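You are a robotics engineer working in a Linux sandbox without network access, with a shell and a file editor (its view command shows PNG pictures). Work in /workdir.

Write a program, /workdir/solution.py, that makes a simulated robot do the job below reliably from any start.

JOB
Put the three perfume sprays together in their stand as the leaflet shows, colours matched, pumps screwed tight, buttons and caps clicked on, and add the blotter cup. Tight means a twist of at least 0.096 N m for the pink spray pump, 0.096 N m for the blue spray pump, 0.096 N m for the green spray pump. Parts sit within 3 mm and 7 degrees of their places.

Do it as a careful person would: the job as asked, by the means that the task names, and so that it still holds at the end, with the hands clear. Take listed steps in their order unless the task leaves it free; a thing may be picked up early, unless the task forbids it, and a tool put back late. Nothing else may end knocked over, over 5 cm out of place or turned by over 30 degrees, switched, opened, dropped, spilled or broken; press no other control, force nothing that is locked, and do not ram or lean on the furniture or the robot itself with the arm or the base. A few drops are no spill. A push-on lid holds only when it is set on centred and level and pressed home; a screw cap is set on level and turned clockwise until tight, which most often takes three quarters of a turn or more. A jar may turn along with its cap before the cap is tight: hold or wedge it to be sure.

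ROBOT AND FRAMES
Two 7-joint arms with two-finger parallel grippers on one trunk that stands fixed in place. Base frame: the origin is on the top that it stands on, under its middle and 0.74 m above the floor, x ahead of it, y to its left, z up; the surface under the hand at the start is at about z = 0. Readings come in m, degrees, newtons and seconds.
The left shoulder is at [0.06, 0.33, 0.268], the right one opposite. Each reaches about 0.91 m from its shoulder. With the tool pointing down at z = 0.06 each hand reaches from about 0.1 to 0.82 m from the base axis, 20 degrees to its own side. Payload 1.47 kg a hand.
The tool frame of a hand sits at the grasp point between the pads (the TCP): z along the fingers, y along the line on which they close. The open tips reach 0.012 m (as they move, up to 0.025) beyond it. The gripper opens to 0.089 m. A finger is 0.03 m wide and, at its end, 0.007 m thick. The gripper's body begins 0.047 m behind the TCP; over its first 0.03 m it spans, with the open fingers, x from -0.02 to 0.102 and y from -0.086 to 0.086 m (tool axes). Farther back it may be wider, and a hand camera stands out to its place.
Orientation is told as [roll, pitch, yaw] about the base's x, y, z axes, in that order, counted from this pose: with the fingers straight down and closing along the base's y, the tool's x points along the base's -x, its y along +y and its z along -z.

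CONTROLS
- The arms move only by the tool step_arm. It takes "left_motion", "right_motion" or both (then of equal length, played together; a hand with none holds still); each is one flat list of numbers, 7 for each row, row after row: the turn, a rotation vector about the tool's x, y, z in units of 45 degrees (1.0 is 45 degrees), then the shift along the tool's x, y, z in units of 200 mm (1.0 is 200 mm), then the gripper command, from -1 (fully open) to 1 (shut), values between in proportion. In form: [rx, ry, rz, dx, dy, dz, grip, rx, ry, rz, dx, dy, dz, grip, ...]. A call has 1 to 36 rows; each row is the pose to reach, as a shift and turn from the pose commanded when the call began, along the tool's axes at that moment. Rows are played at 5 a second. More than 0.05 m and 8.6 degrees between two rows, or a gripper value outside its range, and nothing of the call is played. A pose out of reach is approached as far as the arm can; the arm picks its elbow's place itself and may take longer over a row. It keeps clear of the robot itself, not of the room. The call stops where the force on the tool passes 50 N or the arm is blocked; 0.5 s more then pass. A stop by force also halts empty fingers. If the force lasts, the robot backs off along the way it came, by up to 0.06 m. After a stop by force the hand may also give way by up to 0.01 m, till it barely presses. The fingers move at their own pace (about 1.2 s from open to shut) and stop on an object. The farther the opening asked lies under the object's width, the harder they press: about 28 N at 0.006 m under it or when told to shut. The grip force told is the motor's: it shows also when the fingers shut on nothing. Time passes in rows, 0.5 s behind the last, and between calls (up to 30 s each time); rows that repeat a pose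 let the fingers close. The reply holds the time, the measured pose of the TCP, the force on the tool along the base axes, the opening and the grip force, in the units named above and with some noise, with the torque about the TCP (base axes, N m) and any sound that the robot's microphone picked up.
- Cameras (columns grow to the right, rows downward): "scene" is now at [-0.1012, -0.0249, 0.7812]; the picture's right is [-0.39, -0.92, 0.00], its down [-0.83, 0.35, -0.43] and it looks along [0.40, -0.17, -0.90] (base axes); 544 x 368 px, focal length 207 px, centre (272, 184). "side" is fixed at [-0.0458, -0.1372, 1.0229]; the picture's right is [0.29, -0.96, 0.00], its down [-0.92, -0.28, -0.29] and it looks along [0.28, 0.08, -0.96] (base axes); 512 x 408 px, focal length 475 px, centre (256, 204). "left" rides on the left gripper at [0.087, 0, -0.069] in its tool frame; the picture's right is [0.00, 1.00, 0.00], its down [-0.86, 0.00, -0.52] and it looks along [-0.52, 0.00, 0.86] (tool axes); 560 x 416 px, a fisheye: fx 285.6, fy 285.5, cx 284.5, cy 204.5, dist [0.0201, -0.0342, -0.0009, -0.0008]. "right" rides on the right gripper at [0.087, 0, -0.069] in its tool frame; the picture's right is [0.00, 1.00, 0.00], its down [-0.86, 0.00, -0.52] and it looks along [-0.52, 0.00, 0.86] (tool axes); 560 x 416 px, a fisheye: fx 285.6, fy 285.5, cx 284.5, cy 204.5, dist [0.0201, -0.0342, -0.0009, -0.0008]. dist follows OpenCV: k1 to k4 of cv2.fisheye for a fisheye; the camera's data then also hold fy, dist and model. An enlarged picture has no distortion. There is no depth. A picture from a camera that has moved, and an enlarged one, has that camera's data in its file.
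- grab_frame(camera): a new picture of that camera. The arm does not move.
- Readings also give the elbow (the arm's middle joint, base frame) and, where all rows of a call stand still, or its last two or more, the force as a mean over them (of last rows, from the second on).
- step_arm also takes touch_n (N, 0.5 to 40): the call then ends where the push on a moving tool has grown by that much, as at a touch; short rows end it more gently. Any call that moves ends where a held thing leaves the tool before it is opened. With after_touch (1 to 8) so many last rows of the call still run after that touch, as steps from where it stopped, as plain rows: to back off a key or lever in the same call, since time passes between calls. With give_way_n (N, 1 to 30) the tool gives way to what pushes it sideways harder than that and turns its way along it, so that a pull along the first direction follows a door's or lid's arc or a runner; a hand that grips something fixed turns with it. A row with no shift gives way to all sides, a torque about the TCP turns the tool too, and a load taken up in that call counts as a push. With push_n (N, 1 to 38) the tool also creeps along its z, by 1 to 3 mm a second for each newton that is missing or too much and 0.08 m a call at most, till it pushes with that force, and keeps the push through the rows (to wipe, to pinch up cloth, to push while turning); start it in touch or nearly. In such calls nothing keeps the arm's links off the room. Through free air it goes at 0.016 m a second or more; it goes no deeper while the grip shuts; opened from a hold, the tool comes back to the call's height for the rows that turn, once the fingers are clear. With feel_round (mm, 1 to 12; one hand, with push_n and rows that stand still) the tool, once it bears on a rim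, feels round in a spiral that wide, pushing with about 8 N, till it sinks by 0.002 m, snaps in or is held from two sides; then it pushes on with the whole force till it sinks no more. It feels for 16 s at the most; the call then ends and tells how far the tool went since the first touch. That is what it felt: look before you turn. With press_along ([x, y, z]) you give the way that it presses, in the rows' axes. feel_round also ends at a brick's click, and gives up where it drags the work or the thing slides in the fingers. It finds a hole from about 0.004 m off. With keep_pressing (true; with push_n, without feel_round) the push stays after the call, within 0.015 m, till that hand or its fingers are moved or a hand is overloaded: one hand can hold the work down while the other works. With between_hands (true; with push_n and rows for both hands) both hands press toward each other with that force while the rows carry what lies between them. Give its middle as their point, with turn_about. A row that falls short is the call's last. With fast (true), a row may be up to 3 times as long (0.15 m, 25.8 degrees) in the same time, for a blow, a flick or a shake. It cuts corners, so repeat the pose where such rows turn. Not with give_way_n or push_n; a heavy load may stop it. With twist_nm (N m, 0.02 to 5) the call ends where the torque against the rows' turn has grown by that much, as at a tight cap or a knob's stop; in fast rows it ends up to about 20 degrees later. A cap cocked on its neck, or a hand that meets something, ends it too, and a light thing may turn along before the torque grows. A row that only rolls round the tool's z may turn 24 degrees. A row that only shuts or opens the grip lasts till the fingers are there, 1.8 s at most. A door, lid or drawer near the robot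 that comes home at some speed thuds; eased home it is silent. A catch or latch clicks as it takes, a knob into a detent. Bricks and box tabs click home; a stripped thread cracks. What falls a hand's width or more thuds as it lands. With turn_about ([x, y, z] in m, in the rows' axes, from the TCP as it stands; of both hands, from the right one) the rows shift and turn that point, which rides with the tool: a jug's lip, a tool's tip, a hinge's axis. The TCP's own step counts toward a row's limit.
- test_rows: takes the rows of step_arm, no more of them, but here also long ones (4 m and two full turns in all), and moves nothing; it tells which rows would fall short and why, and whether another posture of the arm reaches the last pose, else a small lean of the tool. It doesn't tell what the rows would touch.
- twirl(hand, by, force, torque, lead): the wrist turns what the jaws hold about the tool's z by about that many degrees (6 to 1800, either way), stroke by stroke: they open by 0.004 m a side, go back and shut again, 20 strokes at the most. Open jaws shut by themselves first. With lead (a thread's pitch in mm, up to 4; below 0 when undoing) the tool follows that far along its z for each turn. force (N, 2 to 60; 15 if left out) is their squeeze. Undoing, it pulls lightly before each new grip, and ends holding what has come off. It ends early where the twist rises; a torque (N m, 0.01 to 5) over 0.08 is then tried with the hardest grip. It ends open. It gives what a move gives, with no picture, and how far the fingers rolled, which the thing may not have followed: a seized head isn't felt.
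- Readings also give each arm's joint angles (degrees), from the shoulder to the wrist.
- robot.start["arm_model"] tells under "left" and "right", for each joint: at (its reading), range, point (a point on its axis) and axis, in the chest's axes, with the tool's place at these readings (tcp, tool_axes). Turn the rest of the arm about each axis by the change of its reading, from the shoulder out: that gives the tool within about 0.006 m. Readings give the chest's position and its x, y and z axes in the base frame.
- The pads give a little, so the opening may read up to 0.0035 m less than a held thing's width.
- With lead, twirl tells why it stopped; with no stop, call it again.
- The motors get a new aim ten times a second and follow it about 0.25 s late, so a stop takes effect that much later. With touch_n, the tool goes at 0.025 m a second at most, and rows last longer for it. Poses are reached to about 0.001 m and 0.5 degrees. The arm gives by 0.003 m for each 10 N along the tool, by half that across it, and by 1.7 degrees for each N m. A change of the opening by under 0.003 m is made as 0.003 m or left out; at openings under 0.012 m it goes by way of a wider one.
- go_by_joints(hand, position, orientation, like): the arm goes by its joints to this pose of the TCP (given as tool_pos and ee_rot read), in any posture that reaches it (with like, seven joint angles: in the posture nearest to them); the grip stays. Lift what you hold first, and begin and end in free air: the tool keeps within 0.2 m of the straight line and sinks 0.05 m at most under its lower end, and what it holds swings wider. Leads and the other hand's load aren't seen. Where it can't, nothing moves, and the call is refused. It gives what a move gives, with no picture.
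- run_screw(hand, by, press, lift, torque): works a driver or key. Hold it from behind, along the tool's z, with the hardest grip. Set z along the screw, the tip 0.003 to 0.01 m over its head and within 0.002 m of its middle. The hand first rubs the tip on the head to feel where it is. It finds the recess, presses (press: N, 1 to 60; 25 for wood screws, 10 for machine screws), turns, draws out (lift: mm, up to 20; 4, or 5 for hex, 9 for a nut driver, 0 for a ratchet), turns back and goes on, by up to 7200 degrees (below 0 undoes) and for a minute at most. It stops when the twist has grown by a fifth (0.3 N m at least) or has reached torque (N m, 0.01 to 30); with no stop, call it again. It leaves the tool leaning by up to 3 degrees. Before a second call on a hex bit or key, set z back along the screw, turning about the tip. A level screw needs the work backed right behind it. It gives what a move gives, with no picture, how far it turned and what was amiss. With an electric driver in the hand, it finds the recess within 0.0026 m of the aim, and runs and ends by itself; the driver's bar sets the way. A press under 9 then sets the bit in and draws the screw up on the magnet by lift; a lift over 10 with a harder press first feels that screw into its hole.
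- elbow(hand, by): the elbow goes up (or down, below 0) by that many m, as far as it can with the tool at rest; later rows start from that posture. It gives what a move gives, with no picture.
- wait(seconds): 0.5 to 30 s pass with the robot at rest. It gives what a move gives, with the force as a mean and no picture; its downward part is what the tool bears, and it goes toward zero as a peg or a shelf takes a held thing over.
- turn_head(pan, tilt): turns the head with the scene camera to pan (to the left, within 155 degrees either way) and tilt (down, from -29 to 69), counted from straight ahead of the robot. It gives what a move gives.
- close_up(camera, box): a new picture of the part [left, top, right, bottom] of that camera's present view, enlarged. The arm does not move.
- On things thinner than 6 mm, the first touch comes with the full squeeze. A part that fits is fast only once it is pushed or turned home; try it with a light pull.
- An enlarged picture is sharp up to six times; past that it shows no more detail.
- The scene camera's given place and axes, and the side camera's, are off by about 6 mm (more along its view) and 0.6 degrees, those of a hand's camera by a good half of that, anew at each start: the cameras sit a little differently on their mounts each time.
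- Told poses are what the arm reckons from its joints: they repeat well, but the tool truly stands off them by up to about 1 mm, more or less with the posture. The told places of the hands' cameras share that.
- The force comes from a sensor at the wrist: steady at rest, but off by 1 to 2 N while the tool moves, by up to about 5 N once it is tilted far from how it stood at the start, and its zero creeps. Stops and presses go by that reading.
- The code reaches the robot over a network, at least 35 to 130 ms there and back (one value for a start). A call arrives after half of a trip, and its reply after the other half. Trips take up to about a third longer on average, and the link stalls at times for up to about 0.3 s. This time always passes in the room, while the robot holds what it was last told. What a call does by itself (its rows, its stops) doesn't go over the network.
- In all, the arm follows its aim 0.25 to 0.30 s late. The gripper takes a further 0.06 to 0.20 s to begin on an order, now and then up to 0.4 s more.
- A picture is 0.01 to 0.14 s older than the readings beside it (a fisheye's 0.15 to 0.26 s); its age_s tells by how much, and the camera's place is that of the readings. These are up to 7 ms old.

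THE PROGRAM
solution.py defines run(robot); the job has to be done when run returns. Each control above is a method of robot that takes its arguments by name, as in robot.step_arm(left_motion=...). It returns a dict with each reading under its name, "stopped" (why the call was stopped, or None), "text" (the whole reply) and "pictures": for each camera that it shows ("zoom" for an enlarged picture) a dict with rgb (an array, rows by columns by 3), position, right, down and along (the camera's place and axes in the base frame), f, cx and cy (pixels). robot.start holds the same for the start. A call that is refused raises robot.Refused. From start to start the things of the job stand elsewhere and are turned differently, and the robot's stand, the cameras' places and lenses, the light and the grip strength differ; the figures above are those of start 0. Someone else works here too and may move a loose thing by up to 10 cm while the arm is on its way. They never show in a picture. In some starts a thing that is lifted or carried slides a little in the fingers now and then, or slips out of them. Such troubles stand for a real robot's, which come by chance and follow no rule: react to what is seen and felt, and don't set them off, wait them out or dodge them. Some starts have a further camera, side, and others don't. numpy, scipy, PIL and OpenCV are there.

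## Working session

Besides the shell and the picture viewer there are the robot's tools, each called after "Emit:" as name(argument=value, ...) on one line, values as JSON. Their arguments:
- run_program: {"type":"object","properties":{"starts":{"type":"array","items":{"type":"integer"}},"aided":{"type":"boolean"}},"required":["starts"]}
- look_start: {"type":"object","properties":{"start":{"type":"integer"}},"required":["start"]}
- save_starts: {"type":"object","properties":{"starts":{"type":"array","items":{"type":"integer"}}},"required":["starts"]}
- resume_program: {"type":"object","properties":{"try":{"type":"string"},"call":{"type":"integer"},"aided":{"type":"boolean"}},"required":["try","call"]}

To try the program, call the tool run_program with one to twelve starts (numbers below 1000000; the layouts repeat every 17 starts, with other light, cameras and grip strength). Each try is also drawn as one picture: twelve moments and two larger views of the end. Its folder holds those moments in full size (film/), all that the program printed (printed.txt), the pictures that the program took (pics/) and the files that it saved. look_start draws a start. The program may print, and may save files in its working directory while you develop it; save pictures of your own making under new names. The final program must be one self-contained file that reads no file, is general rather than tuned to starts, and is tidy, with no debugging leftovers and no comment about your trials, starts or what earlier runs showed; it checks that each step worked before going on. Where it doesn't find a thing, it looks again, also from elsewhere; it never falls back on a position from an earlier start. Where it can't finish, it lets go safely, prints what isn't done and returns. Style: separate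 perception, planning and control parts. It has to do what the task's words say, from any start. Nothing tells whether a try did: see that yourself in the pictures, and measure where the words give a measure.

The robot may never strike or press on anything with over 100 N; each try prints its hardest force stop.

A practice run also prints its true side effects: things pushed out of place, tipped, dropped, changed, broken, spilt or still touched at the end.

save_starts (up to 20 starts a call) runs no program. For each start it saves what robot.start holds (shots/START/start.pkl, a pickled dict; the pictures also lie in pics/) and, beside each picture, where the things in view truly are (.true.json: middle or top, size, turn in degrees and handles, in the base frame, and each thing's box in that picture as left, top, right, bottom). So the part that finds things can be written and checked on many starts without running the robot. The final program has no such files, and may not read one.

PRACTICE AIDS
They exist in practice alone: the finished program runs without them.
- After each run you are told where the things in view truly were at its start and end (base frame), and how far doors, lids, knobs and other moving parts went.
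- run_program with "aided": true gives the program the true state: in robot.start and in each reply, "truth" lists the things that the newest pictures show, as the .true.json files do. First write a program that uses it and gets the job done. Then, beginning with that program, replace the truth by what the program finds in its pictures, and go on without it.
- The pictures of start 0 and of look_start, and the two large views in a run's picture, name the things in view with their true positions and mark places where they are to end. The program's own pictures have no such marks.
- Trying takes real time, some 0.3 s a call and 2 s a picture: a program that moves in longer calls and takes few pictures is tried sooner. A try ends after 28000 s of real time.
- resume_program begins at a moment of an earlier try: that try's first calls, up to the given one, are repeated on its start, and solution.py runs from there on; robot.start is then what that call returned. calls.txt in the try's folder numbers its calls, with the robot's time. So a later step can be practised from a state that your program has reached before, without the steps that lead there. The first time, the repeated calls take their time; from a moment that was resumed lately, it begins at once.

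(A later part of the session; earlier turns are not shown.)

```bash
cd /workdir && cat src/40_find.py src/45_world.py src/50_kinematics.py src/55_route.py
```

```text
# ----------------------------------------------------------------------------
# Perception: finding things in several views
# ----------------------------------------------------------------------------

class Chart:
    """A level grid over part of the table; rows run along y, columns along x."""

    def __init__(self, low, high, cell):
        self.low, self.cell = np.array(low[:2]), cell
        self.size = tuple(int(n) for n in np.ceil((np.array(high[:2]) - self.low) / cell))

    def point(self, row, column):
        return np.append(self.low + self.cell * np.array([column, row]), 0)

    def warp(self, view, image, z, method=cv2.INTER_LINEAR):
        """The image as it falls on the level plane at height z; 0 outside the picture."""
        mapping = view.plane_map(frame(origin=(*self.low, z))) * (self.cell, self.cell, 1)
        return cv2.warpPerspective(image, mapping, self.size, flags=method | cv2.WARP_INVERSE_MAP)

    def votes(self, views, paint, z):
        """The share of the views that see the paint at each place."""
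        seen = sum(self.warp(view, view.unblocked.astype(np.float32), z) for view in views)
        return sum(self.warp(view, view.score(paint) * view.unblocked, z) for view in views) / (seen + 0.3)


def best_views(views, points, others, count):
    """The views that show the points most fully and closely."""
    merits = []
    for view in views:
        shown = view.shows(points)
        for other in others + view.blockers:
            if shown.any():
                shown[shown] = ~hidden(view, points[shown], other)
        merits.append(shown.mean() ** 3 * np.sqrt(view.f / np.linalg.norm(view.eye - points.mean(axis=0))))
    return [views[k] for k in np.argsort(merits)[::-1][:count] if merits[k] > 0.1 * max(merits)]


def find_slab(kind, views, others):
    """The stand or the pump holder, roughly, by its long level top; or None."""
    model = Thing(kind)
    top = model.solids[0]
    chart = Chart(*WORK_AREA, 0.004)
    votes = chart.votes(views, top.paint, top.centre[2] + top.half[2])
    line = np.arange(-40, 41) * chart.cell
    plane = np.stack(np.meshgrid(line, line, 0), -1)[:, :, 0]
    yaws, matches = range(0, 180, 3), []
    for yaw in yaws:
        outside = Box(*(both_ways(half) for half in top.half[:2]), (-1, 1)).distance(plane @ turn(Z, yaw))
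        inner, outer = outside < -0.002, (outside > 0.008) & (outside < 0.028)
        matches.append(cv2.filter2D(votes, -1, inner / inner.sum() - outer / outer.sum(), borderType=cv2.BORDER_CONSTANT))
    merits, best_yaws = np.max(matches, axis=0), np.argmax(matches, axis=0)
    peaks = np.argwhere((merits == ndimage.maximum_filter(merits, 31)) & (merits > max(0.2, 0.5 * merits.max())))
    fits = []
    for row, column in peaks:
        guess = model.at(frame(turn(Z, yaws[best_yaws[row, column]]), chart.point(row, column)))
        near = best_views(views, transform(guess.pose, top.skin(0.03)), others, 8)
        fits.append(fit_slab(slide_to_outline(guess, near, others, 0.03), near, others, 0.006))
    fit = max(fits, key=lambda fit: fit.agreement, default=None)
    return model.at(fit.pose) if fit and fit.agreement > 0.3 else None


def read_strips(stand, views, others):
    """The stand turned so that its coloured strips face its -y, and each colour's pocket; or None."""
    patch = np.array([(x, -0.0365, z) for x in np.linspace(-0.011, 0.011, 5) for z in (0.013, 0.0145, 0.016)])
    readings = []
    for pose in (stand.pose, stand.pose @ frame(turn(Z, 180))):
        scores, weights = np.zeros((3, 3)), np.full((3, 1), 1.0)
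        for view, (k, pocket) in itertools.product(views, enumerate(POCKETS)):
            points = transform(pose, patch + pocket * X)
            height = 0.011 * view.f * -unit(view.eye - points[7]) @ pose[:3, 1] / np.linalg.norm(view.eye - points[7])
            shown = view.shows(points) & (height > 2)
            for other in others + view.blockers:
                if shown.any():
                    shown &= ~hidden(view, points, other)
            weight = min(height, 8) * shown / len(points)
            scores[k] += [weight @ view.sample(view.score(colour), view.project(points)) for colour in COLOURS]
            weights[k] += weight.sum()
        for order in itertools.permutations(range(3)):
            readings.append(((scores / weights)[order, range(3)].sum(), pose, order))
    readings.sort(key=lambda reading: -reading[0])
    merit, pose, order = readings[0]
    if merit < 1.2 or merit - readings[1][0] < 0.4:
        return None
    return stand.at(pose), {colour: POCKETS[k] for colour, k in zip(COLOURS, order)}


def resting_axes(kind):
    """The ways in which a part may rest on something level: one list of turns for each."""
    yaws = [turn(Z, yaw) for yaw in range(0, 360, 20)]
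    lying = [yaw @ turn(Y, 90) for yaw in yaws]
    if kind == "bottle":
        return [yaws[:9], lying, [axes @ turn(Z, 90) for axes in lying]]
    if kind == "pump":
        return [lying[:9], lying[9:]]
    return [yaws[:1], lying if kind == "cup" else lying[:9]]


def match_part(model, turns, place, level, views):
    """The turn and the shift near the place at which the model's outline suits the views best."""
    shifts, guesses = lattice(0.018 if model.radius > 0.025 else 0.009, 0.003), []
    for axes in turns:
        pose = frame(axes, place - axes @ model.solids[0].centre)
        pose = shifted(pose, (level - model.at(pose).bottom) * Z)
        merits, count = 0, 0
        for view, solid in itertools.product(views, model.solids[:2 if model.kind == "pump" else 1]):
            points, normals = outline_samples(view, pose, solid, 24)
            merits = merits + contrast(view, solid.paint, transform(pose, points), normals, shifts, 0.003)
            count += len(points)
        guesses.append((merits.max() / count, shifted(pose, shifts[merits.argmax()])))
    return max(guesses, key=lambda guess: guess[0])


def levels_near(place, others):
    """Heights on which something at this place could rest."""
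    levels = {0.0}
    for other in others:
        for solid in other.solids if other.kind in ("stand", "holder") else []:
            top = solid.centre[2] + solid.half[2]
            if solid.distance(transform(inverse(other.pose), place + top * Z)) < 0.015:
                levels |= {POCKET_FLOOR, STAND_TOP} if other.kind == "stand" else {0.008, 0.05}
    return levels


def find_spots(paints, views, area, known):
    """(paint, place) wherever most views agree on a paint above the table, apart from the known things."""
    chart = Chart(*area, 0.002)
    heights = np.arange(0.006, 0.066, 0.006)
    table = cv2.GaussianBlur(chart.votes(views, "table", 0), (0, 0), 10)
    spots = []
    for paint in paints:
        votes = np.max([cv2.GaussianBlur(chart.votes(views, paint, z), (0, 0), 1.2) for z in heights], axis=0)
        peaks = (votes > 0.4) & (votes > 0.85 * ndimage.maximum_filter(votes, 17))
        labels, count = ndimage.label(ndimage.binary_dilation(peaks, iterations=2))
        for row, column in ndimage.center_of_mass(peaks, labels, range(1, count + 1)):
            place = chart.point(row, column)
            near = [thing for thing in known if thing.distance(place + np.outer(heights, Z)).min() < 0.003]
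            on_table = table[int(row), int(column)] > 0.2 or any(thing.kind in ("stand", "holder") for thing in near)
            if on_table and not any(solid.paint == paint or thing.kind == "mast" for thing in near for solid in thing.solids):
                spots.append((paint, place))
    return spots


def sight_parts(models, place, views, others):
    """How well each of the models, all of one paint, explains what the views show at the place."""
    guesses = [(*match_part(model, turns, place, level, views[:3]), model)
               for model in models for turns in resting_axes(model.kind) for level in levels_near(place, others)]
    sightings = []
    for merit, pose, model in sorted(guesses, key=lambda guess: -guess[0])[:4]:
        if merit > 0.1:
            fit = fit_part(model.at(pose), views, others, 0.005, 12)
            sightings.append((fit.agreement * ramp(fit.samples, 0, 40), model.at(fit.pose)))
    return sightings


def choose_parts(sightings, others):
    """The best sighting of each part, such that no two share a place."""
    found = []
    for agreement, part in sorted(sightings, key=lambda sighting: -sighting[0]):
        core = transform(part.pose, part.solids[0].centre)
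        if agreement > 0.45 and not any(other.name == part.name or (other.kind != "stand" and other.distance(core) < 0.003)
                                        for other in found + others):
            found.append(part)
    return found


# ----------------------------------------------------------------------------
# Perception: what is known of the table
# ----------------------------------------------------------------------------

class Clutter:
    """Everything that has no model, as a height map and the distances to it."""

    LEVELS = np.concatenate([np.arange(0, 0.04, 0.004), np.arange(0.04, 0.1, 0.01), np.arange(0.1, 0.45, 0.019)])
    CHART = Chart(*WORK_AREA, 0.003)

    def __init__(self, heights=None):
        self.heights = np.full(self.CHART.size[::-1], TALLEST) if heights is None else heights
        beside = [cv2.distanceTransform((self.heights < max(z, 0.001)).astype(np.uint8), cv2.DIST_L2, cv2.DIST_MASK_PRECISE)
                  for z in self.LEVELS]
        beside = np.clip((np.array(beside) - 0.5) * self.CHART.cell, -0.001, 0.2) ** 2
        self.distances = np.sqrt([(beside[:k + 1] + np.float32((z - self.LEVELS[:k + 1, None, None]) ** 2)).min(axis=0)
                                  for k, z in enumerate(self.LEVELS)])

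    @classmethod
    def carve(cls, views, known):
        """Whatever no view can see the table through, the known things aside, counts as taken."""
        foreign, labels = 255, []
        for view in views:
            label = np.where(view.score("table") > 0.5, 1, foreign).astype(np.uint8)
            for thing in sorted(known, key=lambda thing: transform(thing.pose, thing.vertices)[:, 2].max()):
                top = transform(thing.pose, thing.vertices)[:, 2].max()
                view.paint_over(label, thing, 2 + int(np.searchsorted(cls.LEVELS, top)),
                                int(1.5 + 0.003 * view.f / np.linalg.norm(view.eye - thing.centre)))
            labels.append(np.where(view.score("table") > 0.5, 1, label) * view.unblocked)
        heights = np.zeros(cls.CHART.size[::-1])
        standing = np.ones(heights.shape, bool)
        for k, z in list(enumerate(cls.LEVELS))[1:]:
            seen = np.array([cls.CHART.warp(view, label, z, cv2.INTER_NEAREST) for view, label in zip(views, labels)])
            free, taken = ((seen > 0) & (seen <= k + 1)).sum(axis=0), (seen == foreign).sum(axis=0)
            if k == 1:
                standing = (taken > 3 * free + 0.3 * ((seen > 1).sum(axis=0) - taken)) | (seen == 0).all(axis=0)
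                standing = ndimage.binary_opening(standing, np.ones((2, 2)))
            else:
                standing &= taken >= 6 * free
            heights[standing] = min(cls.LEVELS[k + 1], TALLEST)
            if z > TALLEST:
                break
        return cls(ndimage.grey_closing(heights, 3))

    def distance(self, points):
        cells = (points[..., :2] - self.CHART.low) / self.CHART.cell
        levels = np.interp(points[..., 2], self.LEVELS, np.arange(len(self.LEVELS)))
        return ndimage.map_coordinates(self.distances, [levels, cells[..., 1], cells[..., 0]], order=1, mode="nearest")


class World:
    def __init__(self, shoulders):
        self.fixtures = robot_fixtures(shoulders)
        self.things = {}
        self.pockets = {}
        self.clutter = Clutter()

    def __getitem__(self, name):
        return self.things[name]

    def __contains__(self, name):
        return name in self.things

    def put(self, thing):
        self.things[thing.name] = thing
        return thing

    def forget(self, name):
        self.things.pop(name, None)

    def others(self, *names):
        return [thing for thing in self.things.values() if thing.name not in names] + self.fixtures

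    def clearance(self, points, ignored=(), reach=0.03):
        """Each point's distance to the nearest obstacle but the table, exact up to the reach."""
        distances = self.clutter.distance(points)
        low, high = points.reshape(-1, 3).min(axis=0), points.reshape(-1, 3).max(axis=0)
        for thing in self.others(*ignored):
            centre = thing.centre
            if np.linalg.norm(centre - np.clip(centre, low, high)) < thing.radius + reach:
                near = ((points - centre) ** 2).sum(axis=-1) < (thing.radius + reach) ** 2
                distances[near] = np.minimum(distances[near], thing.distance(points[near]))
        return distances


# ----------------------------------------------------------------------------
# Planning: the arms' kinematics
# ----------------------------------------------------------------------------

class Chain:
    """One arm's joints (radians). Every method works on many postures at once."""

    LIMITS = np.radians([(-130, 130), (-75, 80), (-60, 60), (45, 170), (-150, 150), (-70, 135), (-155, 155)])

    def __init__(self, start, hand):
        model = start["arm_model"][hand]
        chest = frame(np.array(start["chest axes"]).T, start["chest position"])
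        self.rest = np.radians(model["at"])
        self.points = transform(chest, model["point"])
        self.axes = unit(np.array(model["axis"]) @ chest[:3, :3].T)
        self.tool = chest @ frame(nearest_axes(np.transpose(model["tool_axes"])), model["tcp"])
        self.shoulder = self.points[1]
        self.sense = np.sign(self.axes[0, 2])

    def forward(self, joints):
        """Tool poses, and each joint's axis and a point on it."""
        spin, shift = np.tile(np.eye(3), (len(joints), 1, 1)), np.zeros((len(joints), 3))
        axes, points = [], []
        for axis, point, angle in zip(self.axes, self.points, (joints - self.rest).T[..., None, None]):
            axes.append(spin @ axis)
            points.append(spin @ point + shift)
            cross = np.cross(np.eye(3), axis)
            spin = spin @ (np.eye(3) + np.sin(angle) * cross + (1 - np.cos(angle)) * (cross @ cross))
            shift = points[-1] - spin @ point
        poses = np.tile(np.eye(4), (len(joints), 1, 1))
        poses[:, :3, :3], poses[:, :3, 3] = spin, shift
        return poses @ self.tool, np.stack(axes, 1), np.stack(points, 1)

    def first_guess(self, goals):
        """Elbow up, arm turned toward the wrist, camera turned as the goal has it."""
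        wrist = goals[:, :3, 3] - 0.2 * goals[:, :3, 2] - self.shoulder
        azimuth = heading(wrist.T)
        camera_side = goals[:, :3, 0] + goals[:, :3, 2] * (goals[:, 2, 0] / (1 - goals[:, 2, 2] + 1e-6))[:, None]
        joints = np.tile([0.0, -10, 0, 120, 0, 50, 0], (len(goals), 1))
        joints[:, 0] = self.sense * azimuth
        joints[:, 6] = -self.sense * wrap(heading(camera_side.T) - azimuth)
        return np.radians(joints)

    def solve(self, goals, guess=None, steps=30):
        """Postures for the goals, and which of them are reached."""
        goals = np.asarray(goals)
        joints = self.first_guess(goals) if guess is None else np.array(guess)
        for step in range(steps):
            joints = np.clip(joints, *self.LIMITS.T)
            poses, axes, points = self.forward(joints)
            twist = Rotation.from_matrix(goals[:, :3, :3] @ poses[:, :3, :3].swapaxes(1, 2)).as_rotvec()
            error = np.hstack([goals[:, :3, 3] - poses[:, :3, 3], 0.3 * twist])
            slopes = np.concatenate([np.cross(axes, poses[:, None, :3, 3] - points), 0.3 * axes], axis=2)
            change = joints * (0, 0, -0.3 * (step < steps - 6), 0, 0, 0, 0)
            rest = error[..., None] - slopes.swapaxes(1, 2) @ change[..., None]
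            change += (slopes @ np.linalg.solve(slopes.swapaxes(1, 2) @ slopes + 2e-4 * np.eye(6), rest))[..., 0]
            joints = joints + change * 0.5 / np.maximum(np.abs(change).max(axis=1, keepdims=True), 0.5)
        return joints, np.linalg.norm(error, axis=1) < 0.0005

    def links(self, joints):
        """Balls that cover wrist and forearm: centres and radii."""
        poses, axes, points = self.forward(joints)
        elbow, wrist = points[:, 3], points[:, 5]
        back = axes[:, 4] * np.sign(np.sum(axes[:, 4] * (elbow - wrist), axis=1, keepdims=True))
        centres = ([poses[:, :3, 3] - depth * poses[:, :3, 2] for depth in (0.2, 0.23, 0.26)]
                   + [wrist + side * axes[:, 5] for side in (-0.025, 0.025)]
                   + [wrist + length * back for length in np.arange(1, 7) * 0.05])
        return np.stack(centres, axis=1), np.array([0.045] * 3 + [0.05] * 2 + [0.055] * 6)

    def strain(self, joints):
        """Grows as a posture nears the joints' limits."""
        room = np.degrees(np.minimum(joints - self.LIMITS[:, 0], self.LIMITS[:, 1] - joints))
        return (ramp(room, 25, 0) ** 2).sum(axis=1) + 0.2 * (joints[:, 4] ** 2 + 0.2 * joints[:, 6] ** 2)


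# ----------------------------------------------------------------------------
# Planning: clearance and routes
# ----------------------------------------------------------------------------

CRUISE = 0.36
STATIONS = ((-70, 0.26), (-42, 0.40), (-25, 0.24), (-15, 0.46), (20, 0.42), (30, 0.24), (70, 0.3))


def station_pose(chain, azimuth, radius):
    """A place to look from. The azimuth counts outward, away from the other arm."""
    azimuth *= np.sign(chain.shoulder[1])
    return frame(tool_axes(azimuth + 180, 20), chain.shoulder * (1, 1, 0) + turn(Z, azimuth) @ (radius, 0, CRUISE))


def carried(poses, points):
    """The points, given in a moving frame, at each of its poses."""
    poses = np.asarray(poses)
    return points @ poses[:, :3, :3].swapaxes(1, 2) + poses[:, None, :3, 3]


@functools.lru_cache(maxsize=None)
def finger_skin(*openings):
    """Points on the fingers, the closer together the nearer the tips."""
    return np.vstack([solid.skin(0.004 if k < 4 else 0.009)
                      for opening in openings for k, solid in enumerate(finger_solids(opening))])


BODY_SKIN = np.vstack([solid.skin(0.014) for solid in GRIPPER_BODY])


def body_clearance(world, tools, ignored=()):
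    """For each tool pose, the room round the gripper's body and camera, less an allowance."""
    points = carried(tools, BODY_SKIN)
    return np.minimum(world.clearance(points, ignored), points[..., 2]).min(axis=1) - 0.004


def link_clearance(world, chain, joints, ignored=()):
    """For each posture, the room round wrist and forearm, less an allowance."""
    centres, radii = chain.links(joints)
    return (np.minimum(world.clearance(centres, ignored, 0.1), centres[..., 2]) - radii).min(axis=1) - 0.008


def plan_route(world, chain, joints, start, goal, opening, held=None):
    """Poses that lead up, across and down to the goal, and the posture there.

    held is the thing in the hand, placed in the tool's frame.
    """
    ignored = (held.name,) if held else ()
    load = [transform(held.pose, solid.skin(0.01)) for solid in held.solids] if held else []
    skin = np.vstack([finger_skin(round(opening, 2))[::3]] + load)
    lowest = max(start[2, 3], goal[2, 3])
    for height in np.append(np.arange(lowest, CRUISE, 0.03), max(CRUISE, lowest)):
        ends = [shifted(pose, (height - pose[2, 3]) * Z) for pose in (start, goal)]
        (first, last), _ = chain.solve(ends, [joints, chain.solve([goal])[0][0]])
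        shares = np.linspace(0, 1, 2 + int(np.abs(last - first).max() / 0.1))[:, None]
        postures = first + shares * (last - first)
        across = chain.forward(postures)[0]
        across[:, 2, 3] = height
        across[[0, -1]] = ends
        points = carried(across, skin)
        room = np.min([np.minimum(world.clearance(points, ignored), points[..., 2]).min(axis=1),
                       body_clearance(world, across, ignored), link_clearance(world, chain, postures, ignored)], axis=0)
        if room.min() > 0.018 or (room.min() > 0.006 and room.min() >= min(room[0], room[-1]) - 0.001):
            break
    return list(across) + [goal], last
```

```bash
cd /workdir && cat src/60_grasp.py src/70_arm.py src/75_crew.py
```

```text
# ----------------------------------------------------------------------------
# Planning: how to hold a part where it lies and where it is to go
# ----------------------------------------------------------------------------

SPINS = np.array([frame(turn(Z, angle)) for angle in range(0, 360, 15)])
LEANS = tuple(range(-165, 181, 15))
ALL_ROUND = tuple(range(len(SPINS)))
UPWARD = np.outer((0.04, 0.09, 0.15), Z)

# Where the pads may bear: a stretch along the part's axis, the width there, the spins that suit, and a cost.
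GRIP_SITES = {
    "bottle": [(0.022, 0.05, 0.0238, (0, 12), 0), (0.022, 0.05, 0.0358, (6, 18), 0.1)],
    "pump": [(0, COLLAR_TOP, 0.0242, ALL_ROUND, 0), (COLLAR_TOP, CROWN_TOP, 0.0168, ALL_ROUND, 2.5)],
    "button": [(0, 0.013, 0.013, ALL_ROUND, 0)],
    "cap": [(0, 0.027, 0.024, ALL_ROUND, 0)],
    "cup": [(0.022, 0.052, 0.0336, ALL_ROUND, 0)],
}

# pose: the tool in the part's frame, before it is spun about the part's axis
Grip = collections.namedtuple("Grip", "cost lean pose width spins")
# empty, loaded: the ways out from the tool's pose, as offsets, without and with the part
Hold = collections.namedtuple("Hold", "cost tool opening empty loaded")
Transfer = collections.namedtuple("Transfer", "cost hand grip pick place")


def grip_pose(lean, height, width, across, depth):
    """The tool's pose at which the part's axis, at this height, lies so far across the pads and so deep in them."""
    axes = tool_axes(0, lean)
    return frame(axes, height * Z - axes @ (across, 0, fingertip(width) - depth))


@functools.lru_cache(maxsize=None)
def grips_for(kind):
    """Every sound way to hold this kind of part; the more of it lies well inside the pads, the cheaper."""
    part, grips = Thing(kind, pose=frame()), []
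    for (low, high, width, spins, cost), lean in itertools.product(GRIP_SITES[kind], LEANS):
        line = np.outer(np.linspace(low, high, 20), Z)
        skin = np.vstack([finger_skin(width), BODY_SKIN + 0.003 * Z])
        for across, depth in itertools.product(np.arange(-4, 5) * 0.003, (1.5, 3, 4.5, 6, 7.5, 9, 10.5, 13, 16)):
            pose = grip_pose(lean, (low + high) / 2, width, across, depth / 1000)
            x, _, z = transform(inverse(pose), line).T
            inside = ramp(np.abs(x), 0.0145, 0.010) * ramp(fingertip(width) - z, 0.0005, 0.005)
            borne = inside.mean() * (high - low) / min(high - low, 0.022)
            if borne > 0.4 and part.distance(transform(pose, skin)).min() > -0.0002:
                grips.append(Grip(cost + 2.5 * (1 - min(borne, 1)) + 25 * abs(across) + 0.01 * abs(depth - 11),
                                  lean, pose, width, spins))
    return grips


class Berth:
    """The ways in which one arm can hold a part at one pose.

    With a lift the part gets there straight down from that high; without, it has to be got out.
    """

    def __init__(self, world, chain, part, vetoes, lift=None):
        self.world, self.chain, self.part, self.vetoes, self.lift = world, chain, part, vetoes, lift
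        self.ignored = (part.name,)
        self.load = transform(part.pose, np.vstack([solid.skin(0.004) for solid in part.solids]))
        self.rough, self.holds = {}, {}

    def rate(self, grips):
        """Rate posture, tilt and view for each lean and spin; the exact place in the pads hardly bears on them."""
        samples = {}
        for grip in sorted(grips, key=lambda grip: -grip.cost):
            samples[grip.lean] = grip.pose
        tools = np.concatenate([self.part.pose @ SPINS @ pose for pose in samples.values()])
        tilt = np.degrees(np.arccos(np.clip(-tools[:, 2, 2], -1, 1)))
        sight = tools[:, :3, :3] @ unit((0.087, 0, -0.085))
        costs = 0.5 * (tilt / 45) ** 2 + 1.2 * ramp(sight[:, 2], 0.55, 0.1)
        live = np.flatnonzero(tilt < 92)
        live = live[body_clearance(self.world, tools[live], self.ignored) > -0.012] if len(live) else live
        rough = np.full(len(tools), np.inf)
        if len(live):
            joints, reached = self.chain.solve(tools[live])
            room = link_clearance(self.world, self.chain, joints, self.ignored)
            rough[live] = np.where(reached & (room > 0), costs[live] + self.chain.strain(joints)
                                   + ramp(room, 0.02, 0) ** 2 + self.blocked(tools[live]), np.inf)
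        for veto in self.vetoes:
            alike = np.einsum("nij,ij->n", tools[:, :3, :3], veto[:3, :3]) > 1 + 2 * np.cos(np.radians(25))
            rough[alike & (np.linalg.norm(tools[:, :3, 3] - veto[:3, 3], axis=1) < 0.05)] = np.inf
        self.rough.update(zip(samples, rough.reshape(len(samples), -1)))
        return self

    def blocked(self, tools):
        """A cost for each tool pose from which the camera can't see the part."""
        eyes = carried(tools, np.array([(0.087, 0, -0.069)]))
        middle = transform(self.part.pose, self.part.solids[0].centre)
        rays = middle + unit(eyes - middle) * np.arange(0.015, 0.09, 0.005)[:, None]
        return ramp(self.world.clearance(rays, self.ignored).min(axis=1), 0.005, -0.002) * 1.5

    def bound(self, grip):
        return self.rough[grip.lean][list(grip.spins)].min()

    def finger_room(self, tools, opening, around_part):
        """The room round the fingers at each tool pose; none where they come too near the table."""
        points = carried(tools, finger_skin(opening))
        room = self.world.clearance(points, self.ignored, 0.01).min(axis=1)
        if around_part:
            room = np.minimum(room, self.part.distance(points).min(axis=1) + 0.001)
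        return np.where(points[..., 2].min(axis=1) > 0.0018, room, -1)

    def way_out(self, tool, opening, ways, loaded):
        """The roomiest of the ways (lists of offsets), earlier ones preferred, with its cost."""
        best = (np.inf, None)
        for k, way in enumerate(ways):
            corners = [np.zeros(3), *way]
            offsets = np.vstack([np.linspace(a, b, 2 + int(np.linalg.norm(b - a) / 0.008))[1:]
                                 for a, b in zip(corners, corners[1:])] + [way[-1] + UPWARD])
            tools = np.array([shifted(tool, offset) for offset in offsets])
            room = self.finger_room(tools, opening, not loaded).min()
            if room > 0.0012 and loaded and not self.lift:
                room = min(room, 0.002 + self.world.clearance(self.load + offsets[:, None], self.ignored, 0.01).min())
            if room > 0.0012 and body_clearance(self.world, tools, self.ignored).min() > 0:
                best = min(best, (crowding(room) + 0.3 * min(k, 2), way), key=lambda option: option[0])
            if best[0] < 0.3 * (k + 1):
                break
        return best

    def hold(self, grip, bound=np.inf):
        """The best spin, opening and ways in and out for this grip; None if there is none within the bound."""
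        spins = np.array([k for k in grip.spins if self.rough[grip.lean][k] < bound], int)
        tools = self.part.pose @ SPINS[spins] @ grip.pose
        if len(spins):
            room = self.finger_room(tools, grip.width, False)
            spins, tools = spins[room > 0.0012], tools[room > 0.0012]
        if not len(spins):
            return None
        body = body_clearance(self.world, tools, self.ignored)
        costs = np.where(body > 0, self.rough[grip.lean][spins] + ramp(body, 0.015, 0) ** 2, np.inf)
        options = []
        for opening in (grip.width + 0.014, grip.width + 0.006) if grip.width else (0.0,):
            room = self.finger_room(tools, opening, bool(grip.width))
            options += [(cost, crowding(free), tool, opening) for cost, free, tool in zip(costs, room, tools)]
        best = None
        for cost, tight, tool, opening in sorted(options, key=lambda option: option[0] + option[1]):
            if cost + tight >= bound:
                break
            level = [unit(way * (1, 1, 0)) for way in (-tool[:3, 2], tool[:3, 0], -tool[:3, 0], tool[:3, 1], -tool[:3, 1])]
            ways = [[-0.06 * tool[:3, 2]], [0.06 * Z]] + [[0.04 * way, 0.04 * way + 0.03 * Z] for way in level[:3]]
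            empty_cost, empty = self.way_out(tool, opening, ways, False)
            if cost + max(tight, empty_cost) >= bound:
                continue
            ways = [[(self.lift or 0.06) * Z]]
            if not self.lift:
                ways += [[0.003 * Z, 0.003 * Z + 0.035 * way, 0.06 * Z + 0.035 * way] for way in level]
            loaded_cost, loaded = self.way_out(tool, grip.width, ways, True)
            cost += max(tight, empty_cost, loaded_cost)
            if cost < bound:
                best, bound = Hold(cost, tool, opening, empty, loaded), cost
        return best


def crowding(room):
    return 2.5 * ramp(room, 0.007, 0.0012) ** 2 if room > 0.0012 else np.inf


def plan_transfer(world, chains, part, goals, vetoes, bound=14.0):
    """The cheapest way to take the part to one of the goals, each (pose, lift, cost); or None.

    chains maps each hand to its arm and a cost of using it; vetoes to poses that it has failed at.
    """
    grips, options = grips_for(part.kind), []
    for hand, (chain, hand_cost) in chains.items():
        source = Berth(world, chain, part, vetoes[hand]).rate(grips)
        usable = [grip for grip in grips if np.isfinite(source.bound(grip))]
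        for pose, lift, goal_cost in goals if usable else []:
            target = Berth(world, chain, part.at(pose), vetoes[hand], lift).rate(usable)
            options += [(hand_cost + goal_cost + grip.cost, source.bound(grip), target.bound(grip), hand, grip, source, target)
                        for grip in usable]
    best, picks = None, {}
    for cost, least_pick, least_place, hand, grip, source, target in sorted(options, key=lambda option: sum(option[:3])):
        if cost + least_pick + least_place >= bound - 0.05:
            break
        key = (hand, id(grip))
        if key not in picks:
            picks[key] = source.hold(grip, bound - grip.cost)
        pick = picks[key]
        place = pick and target.hold(grip, bound - cost - pick.cost)
        if place:
            best = Transfer(cost + pick.cost + place.cost, hand, grip, pick, place)
            bound = best.cost
    return best


# ----------------------------------------------------------------------------
# Control: one arm with its gripper and camera
# ----------------------------------------------------------------------------

class Trouble(Exception):
    """A step did not go as planned. The message tells what was seen."""


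class Link:
    """Calls the robot, and keeps its latest readings and what it heard."""

    def __init__(self, robot):
        self.robot = robot
        self.readings = robot.start
        self.sounds = []

    def call(self, control, **arguments):
        try:
            reply = getattr(self.robot, control)(**arguments)
        except self.robot.Refused as refusal:
            raise Trouble(f"{control} was refused: {refusal}") from refusal
        if "left_tool_pos" in reply:
            self.readings = reply
        self.sounds += [line for line in reply["text"].splitlines() if line.startswith("heard")]
        return reply


class Arm:
    ROWS_PER_CALL = 20
    GIVE = 0.0005      # metres by which the arm yields to each newton
    OUTWARD = 0.42     # a push downward also drives the hand away from the shoulder, by this share

    def __init__(self, link, hand):
        self.link, self.hand = link, hand
        self.chain = Chain(link.robot.start, hand)
        self.lens = link.robot.start["pictures"][hand]
        self.aim = self.pose
        self.asked_opening = self.opening
        self.told_mounts = [inverse(self.pose) @ camera_pose(self.lens)]
        self.mount = self.told_mounts[0]
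        self.table_tone = None

    def read(self, name):
        return np.array(self.link.readings[f"{self.hand}_{name}"], float)

    @property
    def pose(self):
        axes = Rotation.from_euler("xyz", self.read("ee_rot"), degrees=True).as_matrix()
        return frame(axes @ FINGERS_DOWN, self.read("tool_pos"))

    @property
    def joints(self):
        return np.radians(self.read("joint angles"))

    @property
    def opening(self):
        return float(self.read("grip_width"))

    @property
    def force(self):
        return self.read("mean force" if f"{self.hand}_mean force" in self.link.readings else "ft_force")

    def rows(self, poses):
        steps = inverse(self.aim) @ np.array(poses)
        turns = Rotation.from_matrix(steps[:, :3, :3]).as_rotvec(degrees=True)
        for before, after in zip(turns, turns[1:]):
            if np.linalg.norm(after - before) > 180:
                after -= 360 * unit(after)
        rows = np.column_stack([turns / 45, steps[:, :3, 3] / 0.2,
                                np.full(len(poses), np.clip(1 - 2 * self.asked_opening / FULL_OPENING, -1, 1))])
        return {f"{self.hand}_motion": rows.ravel().tolist()}

    def play(self, poses, **guards):
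        """Send the poses as rows. Returns why the robot stopped short, or None."""
        for first in range(0, len(poses), self.ROWS_PER_CALL):
            batch = poses[first:first + self.ROWS_PER_CALL]
            stopped = self.link.call("step_arm", **self.rows(batch), **guards)["stopped"]
            self.aim = self.pose if stopped else batch[-1]
            if stopped:
                return stopped
        return None

    def move(self, *poses, stride=0.04):
        """Go through free air, and come to rest at the last pose."""
        stopped = self.play(subdivide([self.aim, *poses], stride, 8) + [poses[-1]] * 2)
        distance, angle = gap_between(self.pose, poses[-1])
        missed = distance > 0.004 or angle > 2.5
        self.aim = self.pose if missed else blend(self.aim, self.pose, 0.5)
        if stopped or missed:
            raise Trouble(f"the {self.hand} arm fell short of a pose ({stopped or 'no stop was told'})")

    def settle(self, pose):
        """Go to a pose close by, and correct till it is met closely."""
        for _ in range(3):
            self.move(pose, stride=0.01)
            distance, angle = gap_between(self.pose, pose)
            if distance < 0.0006 and angle < 0.6:
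                return

    def feel(self, pose, newtons, stride=0.003):
        """Go slowly toward the pose. Returns whether something was touched on the way."""
        stopped = self.play(subdivide([self.aim, pose], stride, 4), touch_n=newtons)
        if stopped and "force on the tool changed" not in stopped:
            raise Trouble(f"the {self.hand} arm was stopped: {stopped}")
        return bool(stopped)

    def push(self, newtons, floor, until=lambda: False):
        """Push straight down with up to this force, the TCP going no lower than floor, then ease off."""
        start = self.pose[:3, 3]
        inward = unit((self.chain.shoulder - start) * (1, 1, 0))
        self.play([self.aim] * 2)
        zero, force, correction, hardest = self.force, np.zeros(3), np.zeros(3), 0.0
        for _ in range(40):
            sink = np.clip((newtons - force[2]) * self.GIVE * 1.2, 0.001, 0.0025)
            step = correction - sink * Z + inward * sink * self.OUTWARD * (force[2] > 1 or newtons > 15)
            stopped = self.play([shifted(self.aim, step)] * 3)
            force = self.force - zero
            hardest = max(hardest, force[2])
            if stopped or hardest >= newtons or self.pose[2, 3] <= floor or until():
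                break
            drift = (self.pose[:3, 3] - start) * (0.7 if newtons > 15 else 0)
            correction = (0.7 * self.GIVE * force - drift) * (1, 1, 0)
        reached = self.pose
        self.play([blend(self.aim, reached, share) for share in (0.35, 0.7, 1, 1, 1)])
        return hardest

    def grip(self, opening):
        self.asked_opening = opening
        self.play([self.aim] * 2)
        return self.opening

    def reaches(self, poses):
        """The robot's own word on whether it can follow these poses."""
        poses = [poses[k] for k in np.unique(np.linspace(0, len(poses) - 1, 30).round().astype(int))]
        return "every row is in reach" in self.link.call("test_rows", **self.rows(poses))["text"]

    def take_posture(self, pose, joints):
        angles = Rotation.from_matrix(pose[:3, :3] @ FINGERS_DOWN).as_euler("xyz", degrees=True)
        stopped = self.link.call("go_by_joints", hand=self.hand, position=pose[:3, 3].tolist(),
                                 orientation=angles.tolist(), like=np.degrees(joints).tolist())["stopped"]
        self.aim = self.pose
        if stopped:
            raise Trouble(f"the {self.hand} arm was stopped: {stopped}")

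    def twirl(self, degrees, torque):
        """Screw in what lies between the fingers. Returns whether the torque was reached."""
        reply = self.link.call("twirl", hand=self.hand, by=degrees, force=20, torque=torque, lead=THREAD_PITCH * 1000)
        self.aim, self.asked_opening = self.pose, self.opening
        return "rose to the torque" in (reply["stopped"] or "")

    def look(self, point=None, radius=None):
        """A close-up of a ball round the point, or with no point the widest square picture."""
        middle, half = np.array([self.lens["cx"], self.lens["cy"]]), np.inf
        size = np.array(self.lens["rgb"].shape[1::-1])
        if point is not None:
            local = transform(inverse(self.pose @ self.mount), point)
            middle = middle + self.lens["f"] * np.radians(angle_between(local, Z)) * unit(local[:2])
            half = self.lens["f"] * radius / np.linalg.norm(local)
        half = np.clip(half, 45, size.min() / 2)
        middle = np.clip(middle, half, size - half)
        box = np.concatenate([middle - half, middle + half]).round().astype(int).tolist()
        picture = self.link.call("close_up", camera=self.hand, box=box)["pictures"]["zoom"]
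        self.told_mounts.append(inverse(self.pose) @ camera_pose(picture))
        told = np.median(self.told_mounts, axis=0)
        tool = camera_pose(picture) @ inverse(frame(nearest_axes(told[:3, :3]), told[:3, 3]))
        return View(picture, self.hand, tool, self.mount, self.opening, self.table_tone)

    def calibrate(self):
        """Find the camera's true place from its view of the fingers. Returns whether that worked."""
        self.table_tone = self.table_tone or self.look().table
        views = []
        for opening in (0.085, 0.05, 0.02):
            self.grip(opening)
            views.append(self.look(transform(self.pose, 0.01 * Z), 0.016 + opening / 2))
        mount, agreement = fit_mount(views, self.told_mounts[-1])
        self.grip(0.0)
        if agreement > 0.4:
            self.mount = mount
        return agreement > 0.4


# ----------------------------------------------------------------------------
# Control: moving about and looking for things
# ----------------------------------------------------------------------------

class Crew:
    """Both arms and what they know of the table. One arm works while the other waits aside."""

    def __init__(self, robot):
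        self.link = Link(robot)
        self.arms = {hand: Arm(self.link, hand) for hand in HANDS}
        self.world = World([arm.chain.shoulder for arm in self.arms.values()])
        self.held = {}

    def route(self, arm, goal):
        return plan_route(self.world, arm.chain, arm.joints, arm.aim, goal, arm.opening, self.held.get(arm.hand))

    def travel(self, arm, goal):
        """Take the hand to the goal over everything that stands between."""
        poses, posture = self.route(arm, goal)
        if not arm.reaches(poses):
            high = [shifted(pose, (max(CRUISE, pose[2, 3]) - pose[2, 3]) * Z) for pose in (arm.aim, goal)]
            arm.move(high[0])
            arm.take_posture(high[1], arm.chain.solve(high[1:], [posture])[0][0])
            poses = [goal]
        arm.move(*poses)

    def park(self, arm):
        aside = station_pose(arm.chain, *STATIONS[-1])
        if gap_between(arm.pose, aside)[0] > 0.02:
            self.travel(arm, aside)

    def make_way_for(self, arm):
        for other in self.arms.values():
            if other is not arm:
                self.park(other)

    def prepare(self):
        """Raise both hands, and find out how their cameras sit."""
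        for arm in self.arms.values():
            arm.move(shifted(arm.pose, (CRUISE - arm.pose[2, 3]) * Z))
        for arm in self.arms.values():
            self.make_way_for(arm)
            for station in STATIONS[:3]:
                self.travel(arm, station_pose(arm.chain, *station))
                if arm.calibrate():
                    break

    def sweep(self, stops):
        """A wide view from each (arm, pose)."""
        views = []
        for arm, pose in stops:
            self.make_way_for(arm)
            self.travel(arm, pose)
            if arm.opening > 0.005:
                arm.grip(0.0)
            views.append(arm.look())
        return views

    def zoom(self, stops, views, targets):
        """Go back to the stops that showed each (points, count) best. Returns each target's close-ups."""
        chosen = [best_views(views, points, self.world.others(), count) for points, count in targets]
        close_ups = [[] for _ in targets]
        for (arm, pose), view in reversed(list(zip(stops, views))):
            wanted = [k for k, best in enumerate(chosen) if view in best]
            if wanted:
                self.make_way_for(arm)
                self.travel(arm, pose)
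            for k in wanted:
                close_ups[k].append(arm.look(targets[k][0].mean(axis=0), 0.075))
        return close_ups

    def survey(self, wanted, stops, area):
        """Look for the wanted parts, and for stand and holder while they are not known. Returns the views."""
        world, views = self.world, self.sweep(stops)
        slabs = [] if world.pockets else [find_slab(kind, views, world.fixtures) for kind in ("stand", "holder")]
        slabs = [world.put(slab) for slab in slabs if slab]
        spots = find_spots(sorted({part.solids[0].paint for part in wanted}), views, area, world.others())
        ball = lattice(0.012, 0.012, 3) + 0.02 * Z
        targets = [(place + ball, 4) for _, place in spots]
        targets += [(transform(slab.pose, [(x * along, y * 0.039, 0.014) for along in (0.03, 0.06, 0.09)]), 3)
                    for slab in slabs for x in (-1, 1) for y in (-1, 1)]
        close_ups = self.zoom(stops, views, targets)
        for k, slab in enumerate(slabs):
            near = sum(close_ups[len(spots) + 4 * k:][:4], [])
            slab = world.put(slab.at(fit_slab(slab, near, world.others(), 0.003).pose))
            reading = slab.kind == "stand" and read_strips(slab, near, world.others(slab.name))
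            if reading:
                world.put(reading[0])
                world.pockets = reading[1]
        sightings = [sighting for (paint, place), near in zip(spots, close_ups) if len(near) > 1
                     for sighting in sight_parts([part for part in wanted if part.solids[0].paint == paint],
                                                 place, near, world.others())]
        for part in choose_parts(sightings, world.others()):
            world.put(part)
        return views + sum(close_ups, [])

    def map_table(self, views):
        """Make the views agree with each other, then measure all things again and map the rest."""
        world = self.world
        for arm in self.arms.values():
            own = [view for view in views if view.hand == arm.hand]
            arm.mount = refine_mount(own, arm.mount, list(world.things.values()), world.others())
            for view in own:
                view.set_mount(arm.mount)
        for thing in list(world.things.values()):
            slab = thing.kind in ("stand", "holder")
            points = transform(thing.pose, thing.vertices[::4])
            near = [view for view in views if view.shows(points).any()] if slab else best_views(
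                views, points, world.others(thing.name), 6)
            fit = fit_slab(thing, near, world.others(), 0.003) if slab else fit_part(thing, near, world.others(), 0.003, 5)
            world.put(thing.at(fit.pose))
        world.clutter = Clutter.carve(views, world.others())

    def all_stations(self, turned=0):
        """Every station of both arms; turned (degrees) gives other ones."""
        return [(arm, station_pose(arm.chain, azimuth + turned * (azimuth < 60), radius))
                for arm in reversed(self.arms.values()) for azimuth, radius in STATIONS]
```

```bash
cd /workdir && cat dev/t9.py dev/data.py dev/hook.py dev/replay.py dev/survey1.py dev/t7.py dev/build.py
```

```text
import sys,time; sys.path.insert(0,'/workdir/dev')
from data import *
m=load(); Z=m.Z
t=time.time(); print([len(m.grips_for(k)) for k in m.GRIP_SITES],time.time()-t)
def desc(h): return f"c{h.cost:.1f} tilt{m.angle_between(h.tool[:3,2],-Z):.0f} cam{m.heading(h.tool[:3,0]):.0f} o{h.opening*1000:.0f} e{len(h.empty)}{'v' if h.empty[0][2]>.059 else ''} l{len(h.loaded)}"
for s in sys.argv[1:]:
    w,ch=world_of(m,s)
    for p in m.kit_parts():
        p=w[p.name]; x=w.pockets.get(p.colour,m.CUP_POCKET)
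        z,lift,home={'bottle':(0,.028,0),'cup':(0,.028,0),'pump':(.0583,.045,.0523),'button':(.0523+.025,.018,.0523+.0206),'cap':(.0523+.0145,.031,.0523+.0124)}[p.kind]
        at=lambda z: w['stand'].pose@m.frame(origin=(x,0,.012+z))
        goals=[(at(z+g),lift-g,g*400) for g in ((0,.002,.004) if p.kind=='pump' else (0,))]
        t=time.time(); r=m.plan_transfer(w,{h:(c,0) for h,c in ch.items()},p,goals,{'left':[],'right':[]})
        if r is None: print(s,p.name,'NONE',round(time.time()-t,1))
        elif r.cost>2.2 or p.kind=='pump' or time.time()-t>3: 
            g=r.grip; c=m.transform(m.inverse(g.pose),p.solids[0].centre); print(s,p.name,r.hand,f"{r.cost:.1f} grip c{g.cost:.1f} lean{g.lean} w{g.width*1000:.0f} u{c[0]*1000:.0f} v{(m.fingertip(g.width)-c[2])*1000:.0f} gap{((r.place.tool@m.inverse(g.pose))[2,3]-.012-z)*1000:.0f} |",desc(r.pick),'|',desc(r.place),f't{time.time()-t:.1f}',flush=True)
        w.put(p.at(at(home)))
import sys, glob, pickle, numpy as np
sys.path.insert(0,'/workdir/dev')
from replay import load
from mont import mont
def folder(s): return sorted(glob.glob(f'/workdir/runs/01[567]_start{s}'))[-1]
def views(m,s): return [m.View(*v) for v in pickle.load(open(folder(s)+'/views.pkl','rb'))]
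def raw_truth(s):
    d={}
    for n,k,r in pickle.load(open(folder(s)+'/log.pkl','rb')):
        if isinstance(r,dict) and r.get('truth'):
            for t in r['truth']: d.setdefault(t['name'],t)
    return d
NAMES={'marble perfume stand':'stand','pump holder':'holder','blotter cup':'cup'}
def short(n): return NAMES.get(n, n.replace(' spray','').replace(' perfume',''))
def truth(s): return {short(n):t for n,t in raw_truth(s).items()}
import cv2
def crop(m,v,things,centre,radius,paint=None,size=300):
    c=v.project(centre); h=max(8,radius*v.f/v.depth(centre)); k=size/(2*h)
    M=np.array([[k,0,size/2-k*c[0]],[0,k,size/2-k*c[1]]])
    im=cv2.warpAffine(v.rgb[...,::-1].copy() if paint is None else (np.dstack([v.score(paint)]*3)*255).astype(np.uint8),M,(size,size),flags=cv2.INTER_CUBIC)
    for t in things:
        for s in t.solids:
            p,_=m.silhouette(v,t.pose,s); p=(p*k+M[:,2])
            cv2.polylines(im,[(p*8).astype(np.int32)],True,(0,0,255) if paint else (0,255,255),1,cv2.LINE_AA,3)
    return im
def log_truth(log):
    d={}
    for n,k,r in log:
        if isinstance(r,dict) and r.get('truth'):
            for t in r['truth']: d.setdefault(short(t['name']),t)
    return d
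def draw_world(m,w,T=None):
    h=w.clutter.heights; im=cv2.applyColorMap((np.sqrt(h/0.3)*255).astype(np.uint8),cv2.COLORMAP_TURBO); im[h==0]=255
    k=2; im=cv2.resize(im,None,fx=k,fy=k,interpolation=cv2.INTER_NEAREST); C=w.clutter.CHART
    for t in w.others():
        for s in t.solids:
            p=(m.transform(t.pose,s.vertices)[:,:2]-C.low)/C.cell*k+.5
            cv2.polylines(im,[cv2.convexHull((p*8).astype(np.int32))],True,{'pink':(200,0,255),'blue':(255,0,0),'green':(0,160,0)}.get(t.colour,(0,0,0)),1,cv2.LINE_AA,3)
    return np.ascontiguousarray(im.transpose(1,0,2)[::-1,::-1])
def world_of(m,s):
    th,pockets,h,start=pickle.load(open(f'/workdir/dev/world{s}.pkl','rb'))
    chains={k:m.Chain(start,k) for k in m.HANDS}; w=m.World([c.shoulder for c in chains.values()]); w.pockets=pockets; w.clutter=m.Clutter(h)
    for k,c,p in th: w.put(m.Thing(k,c,p))
    return w,chains


# ---- dev logging ----
import pickle as _pk, time as _tm, traceback as _tb
class _Logged:
    def __init__(s, robot):
        s._r = robot; s.start = robot.start; s.Refused = robot.Refused; s.log = [("start", {}, robot.start)]; s.spent = {}
    def __getattr__(s, name):
        f = getattr(s._r, name)
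        def call(**kw):
            t = _tm.time()
            try: r = f(**kw)
            except s.Refused as e:
                s.log.append((name, kw, str(e))); raise
            finally: s.spent[name] = s.spent.get(name, 0) + _tm.time() - t
            s.log.append((name, kw, r)); return r
        return call
_run = run
def run(robot):
    global _L, print
    _L = _Logged(robot); t = _tm.time()
    import builtins
    print = lambda *a: builtins.print(f"[{len(_L.log)-1}]", *a, file=_out)
    _out = open("dev.txt", "w")
    try: _run(_L)
    except BaseException: print(_tb.format_exc()); raise
    finally:
        print("real s", round(_tm.time() - t), {k: round(v) for k, v in _L.spent.items()}); _out.close()
        _pk.dump(_L.log, open("log.pkl", "wb"))
"""Replay robot: feeds a run's log.pkl to a (changed) program, as long as the calls match."""
import pickle, sys, glob, importlib.util, types
class End(BaseException): pass
class Replay:
    class Refused(Exception): pass
    def __init__(s, folder, stop=None, loose=False):
        s.loose = loose
        s.log = pickle.load(open(f'{folder}/log.pkl', 'rb')); s.start = s.log[0][2]; s.k = 0; s.stop = stop
    def __getattr__(s, name):
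        def call(**kw):
            s.k += 1
            if s.k >= len(s.log) or s.k == s.stop: raise End(f'end at {s.k}')
            n, k, r = s.log[s.k]
            if name == 'close_up' and s.loose:
                j = s.k
                while j > 0 and s.log[j - 1][0] == 'close_up': j -= 1
                near = []
                while j < len(s.log) and s.log[j][0] == 'close_up': near.append(j); j += 1
                if not near: s.k -= 1; return s.last
                s.k = near[-1] - 1
                s.last = s.log[min(near, key=lambda j: sum(abs(a - b) for a, b in zip(s.log[j][1]['box'], kw['box'])))][2]; return s.last
            while s.loose and n == 'close_up':
                s.k += 1; n, k, r = s.log[s.k]
            if n != name: raise End(f'diverged at {s.k}: {name} vs logged {n}')
            if isinstance(r, str): raise s.Refused(r)
            return r
        return call
def load(*extra):
    m = types.ModuleType('sol')
    for f in sorted(glob.glob('/workdir/src/*.py')) + list(extra):
        exec(compile(open(f).read(), f, 'exec'), m.__dict__)
    return m

def run(robot):
    crew = Crew(robot); crew.prepare()
    views = crew.survey(kit_parts(), crew.all_stations(), WORK_AREA)
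    crew.map_table(views)
    print(len(views), len(crew.world.things), crew.world.pockets)
    global CREW, VIEWS
    CREW, VIEWS = crew, views
import sys,time; sys.path.insert(0,'/workdir/dev')
from data import *
from replay import Replay
for f in sys.argv[1:]:
    m=load('/workdir/dev/survey1.py'); r=Replay(f,loose=True); T=log_truth(r.log)
    cp=m.choose_parts
    def choose(S,o):
        F=cp(S,o); out=[]
        for p in F:
            a=[x for x,q in S if q is p][0]; rival=max([x for x,q in S if q is not p and (q.name==p.name or np.linalg.norm(q.centre-p.centre)<.02) and (q.name!=p.name or np.linalg.norm(q.centre-p.centre)>.003 or abs(q.axis@p.axis)<.9)]+[0])
            e=(p.centre-T[p.name]['centre'])*1000
            out.append(f"{p.name[:1]}{p.kind} {a:.2f}/{rival:.2f}"+(f" e{e.round(1)}" if np.abs(e).max()>1.5 else '')+(' LYING' if p.kind!='pump' and p.axis[2]<.9 else ''))
        print('; '.join(out)); return F
    m.choose_parts=choose
    rm=m.refine_mount
    def rf(v,mo,*a):
        x=rm(v,mo,*a); print('  turn',np.degrees(m.Rotation.from_matrix(x[:3,:3]@mo[:3,:3].T).as_rotvec()).round(2)); return x
    m.refine_mount=rf
    t=time.time(); m.run(r); w=m.CREW.world
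    print(f,'t',round(time.time()-t),[(k,((w[k].centre-T.get(k,{'centre':0})['centre'])*1000).round(1)) for k in('stand','holder')],m.wrap(m.heading(w['stand'].pose[:,0])-T['stand']['yaw']).round(2))
    E=np.array([p.centre-T[p.name]['centre'] for p in w.things.values() if p.name in T])*1000; print('  err mean',E.mean(0).round(1),'rms',np.sqrt((E**2).mean(0)).round(1),'max',np.abs(E).max(0).round(1))
    cv2.imwrite(f'/tmp/w{f.split("start")[1]}.png',draw_world(m,w))
    pickle.dump(([(p.kind,p.colour,p.pose) for p in w.things.values()],w.pockets,w.clutter.heights,r.start),open(f'/workdir/dev/world{f.split("start")[1]}.pkl','wb'))
"""build.py [final] [extra.py ...]"""
import sys,glob
a=sys.argv[1:]; final='final' in a
fs=sorted(glob.glob('/workdir/src/*.py'))+[x for x in a if x!='final']+([] if final else ['/workdir/dev/hook.py'])
open('/workdir/solution.py','w').write(''.join(open(f).read() for f in fs))
```

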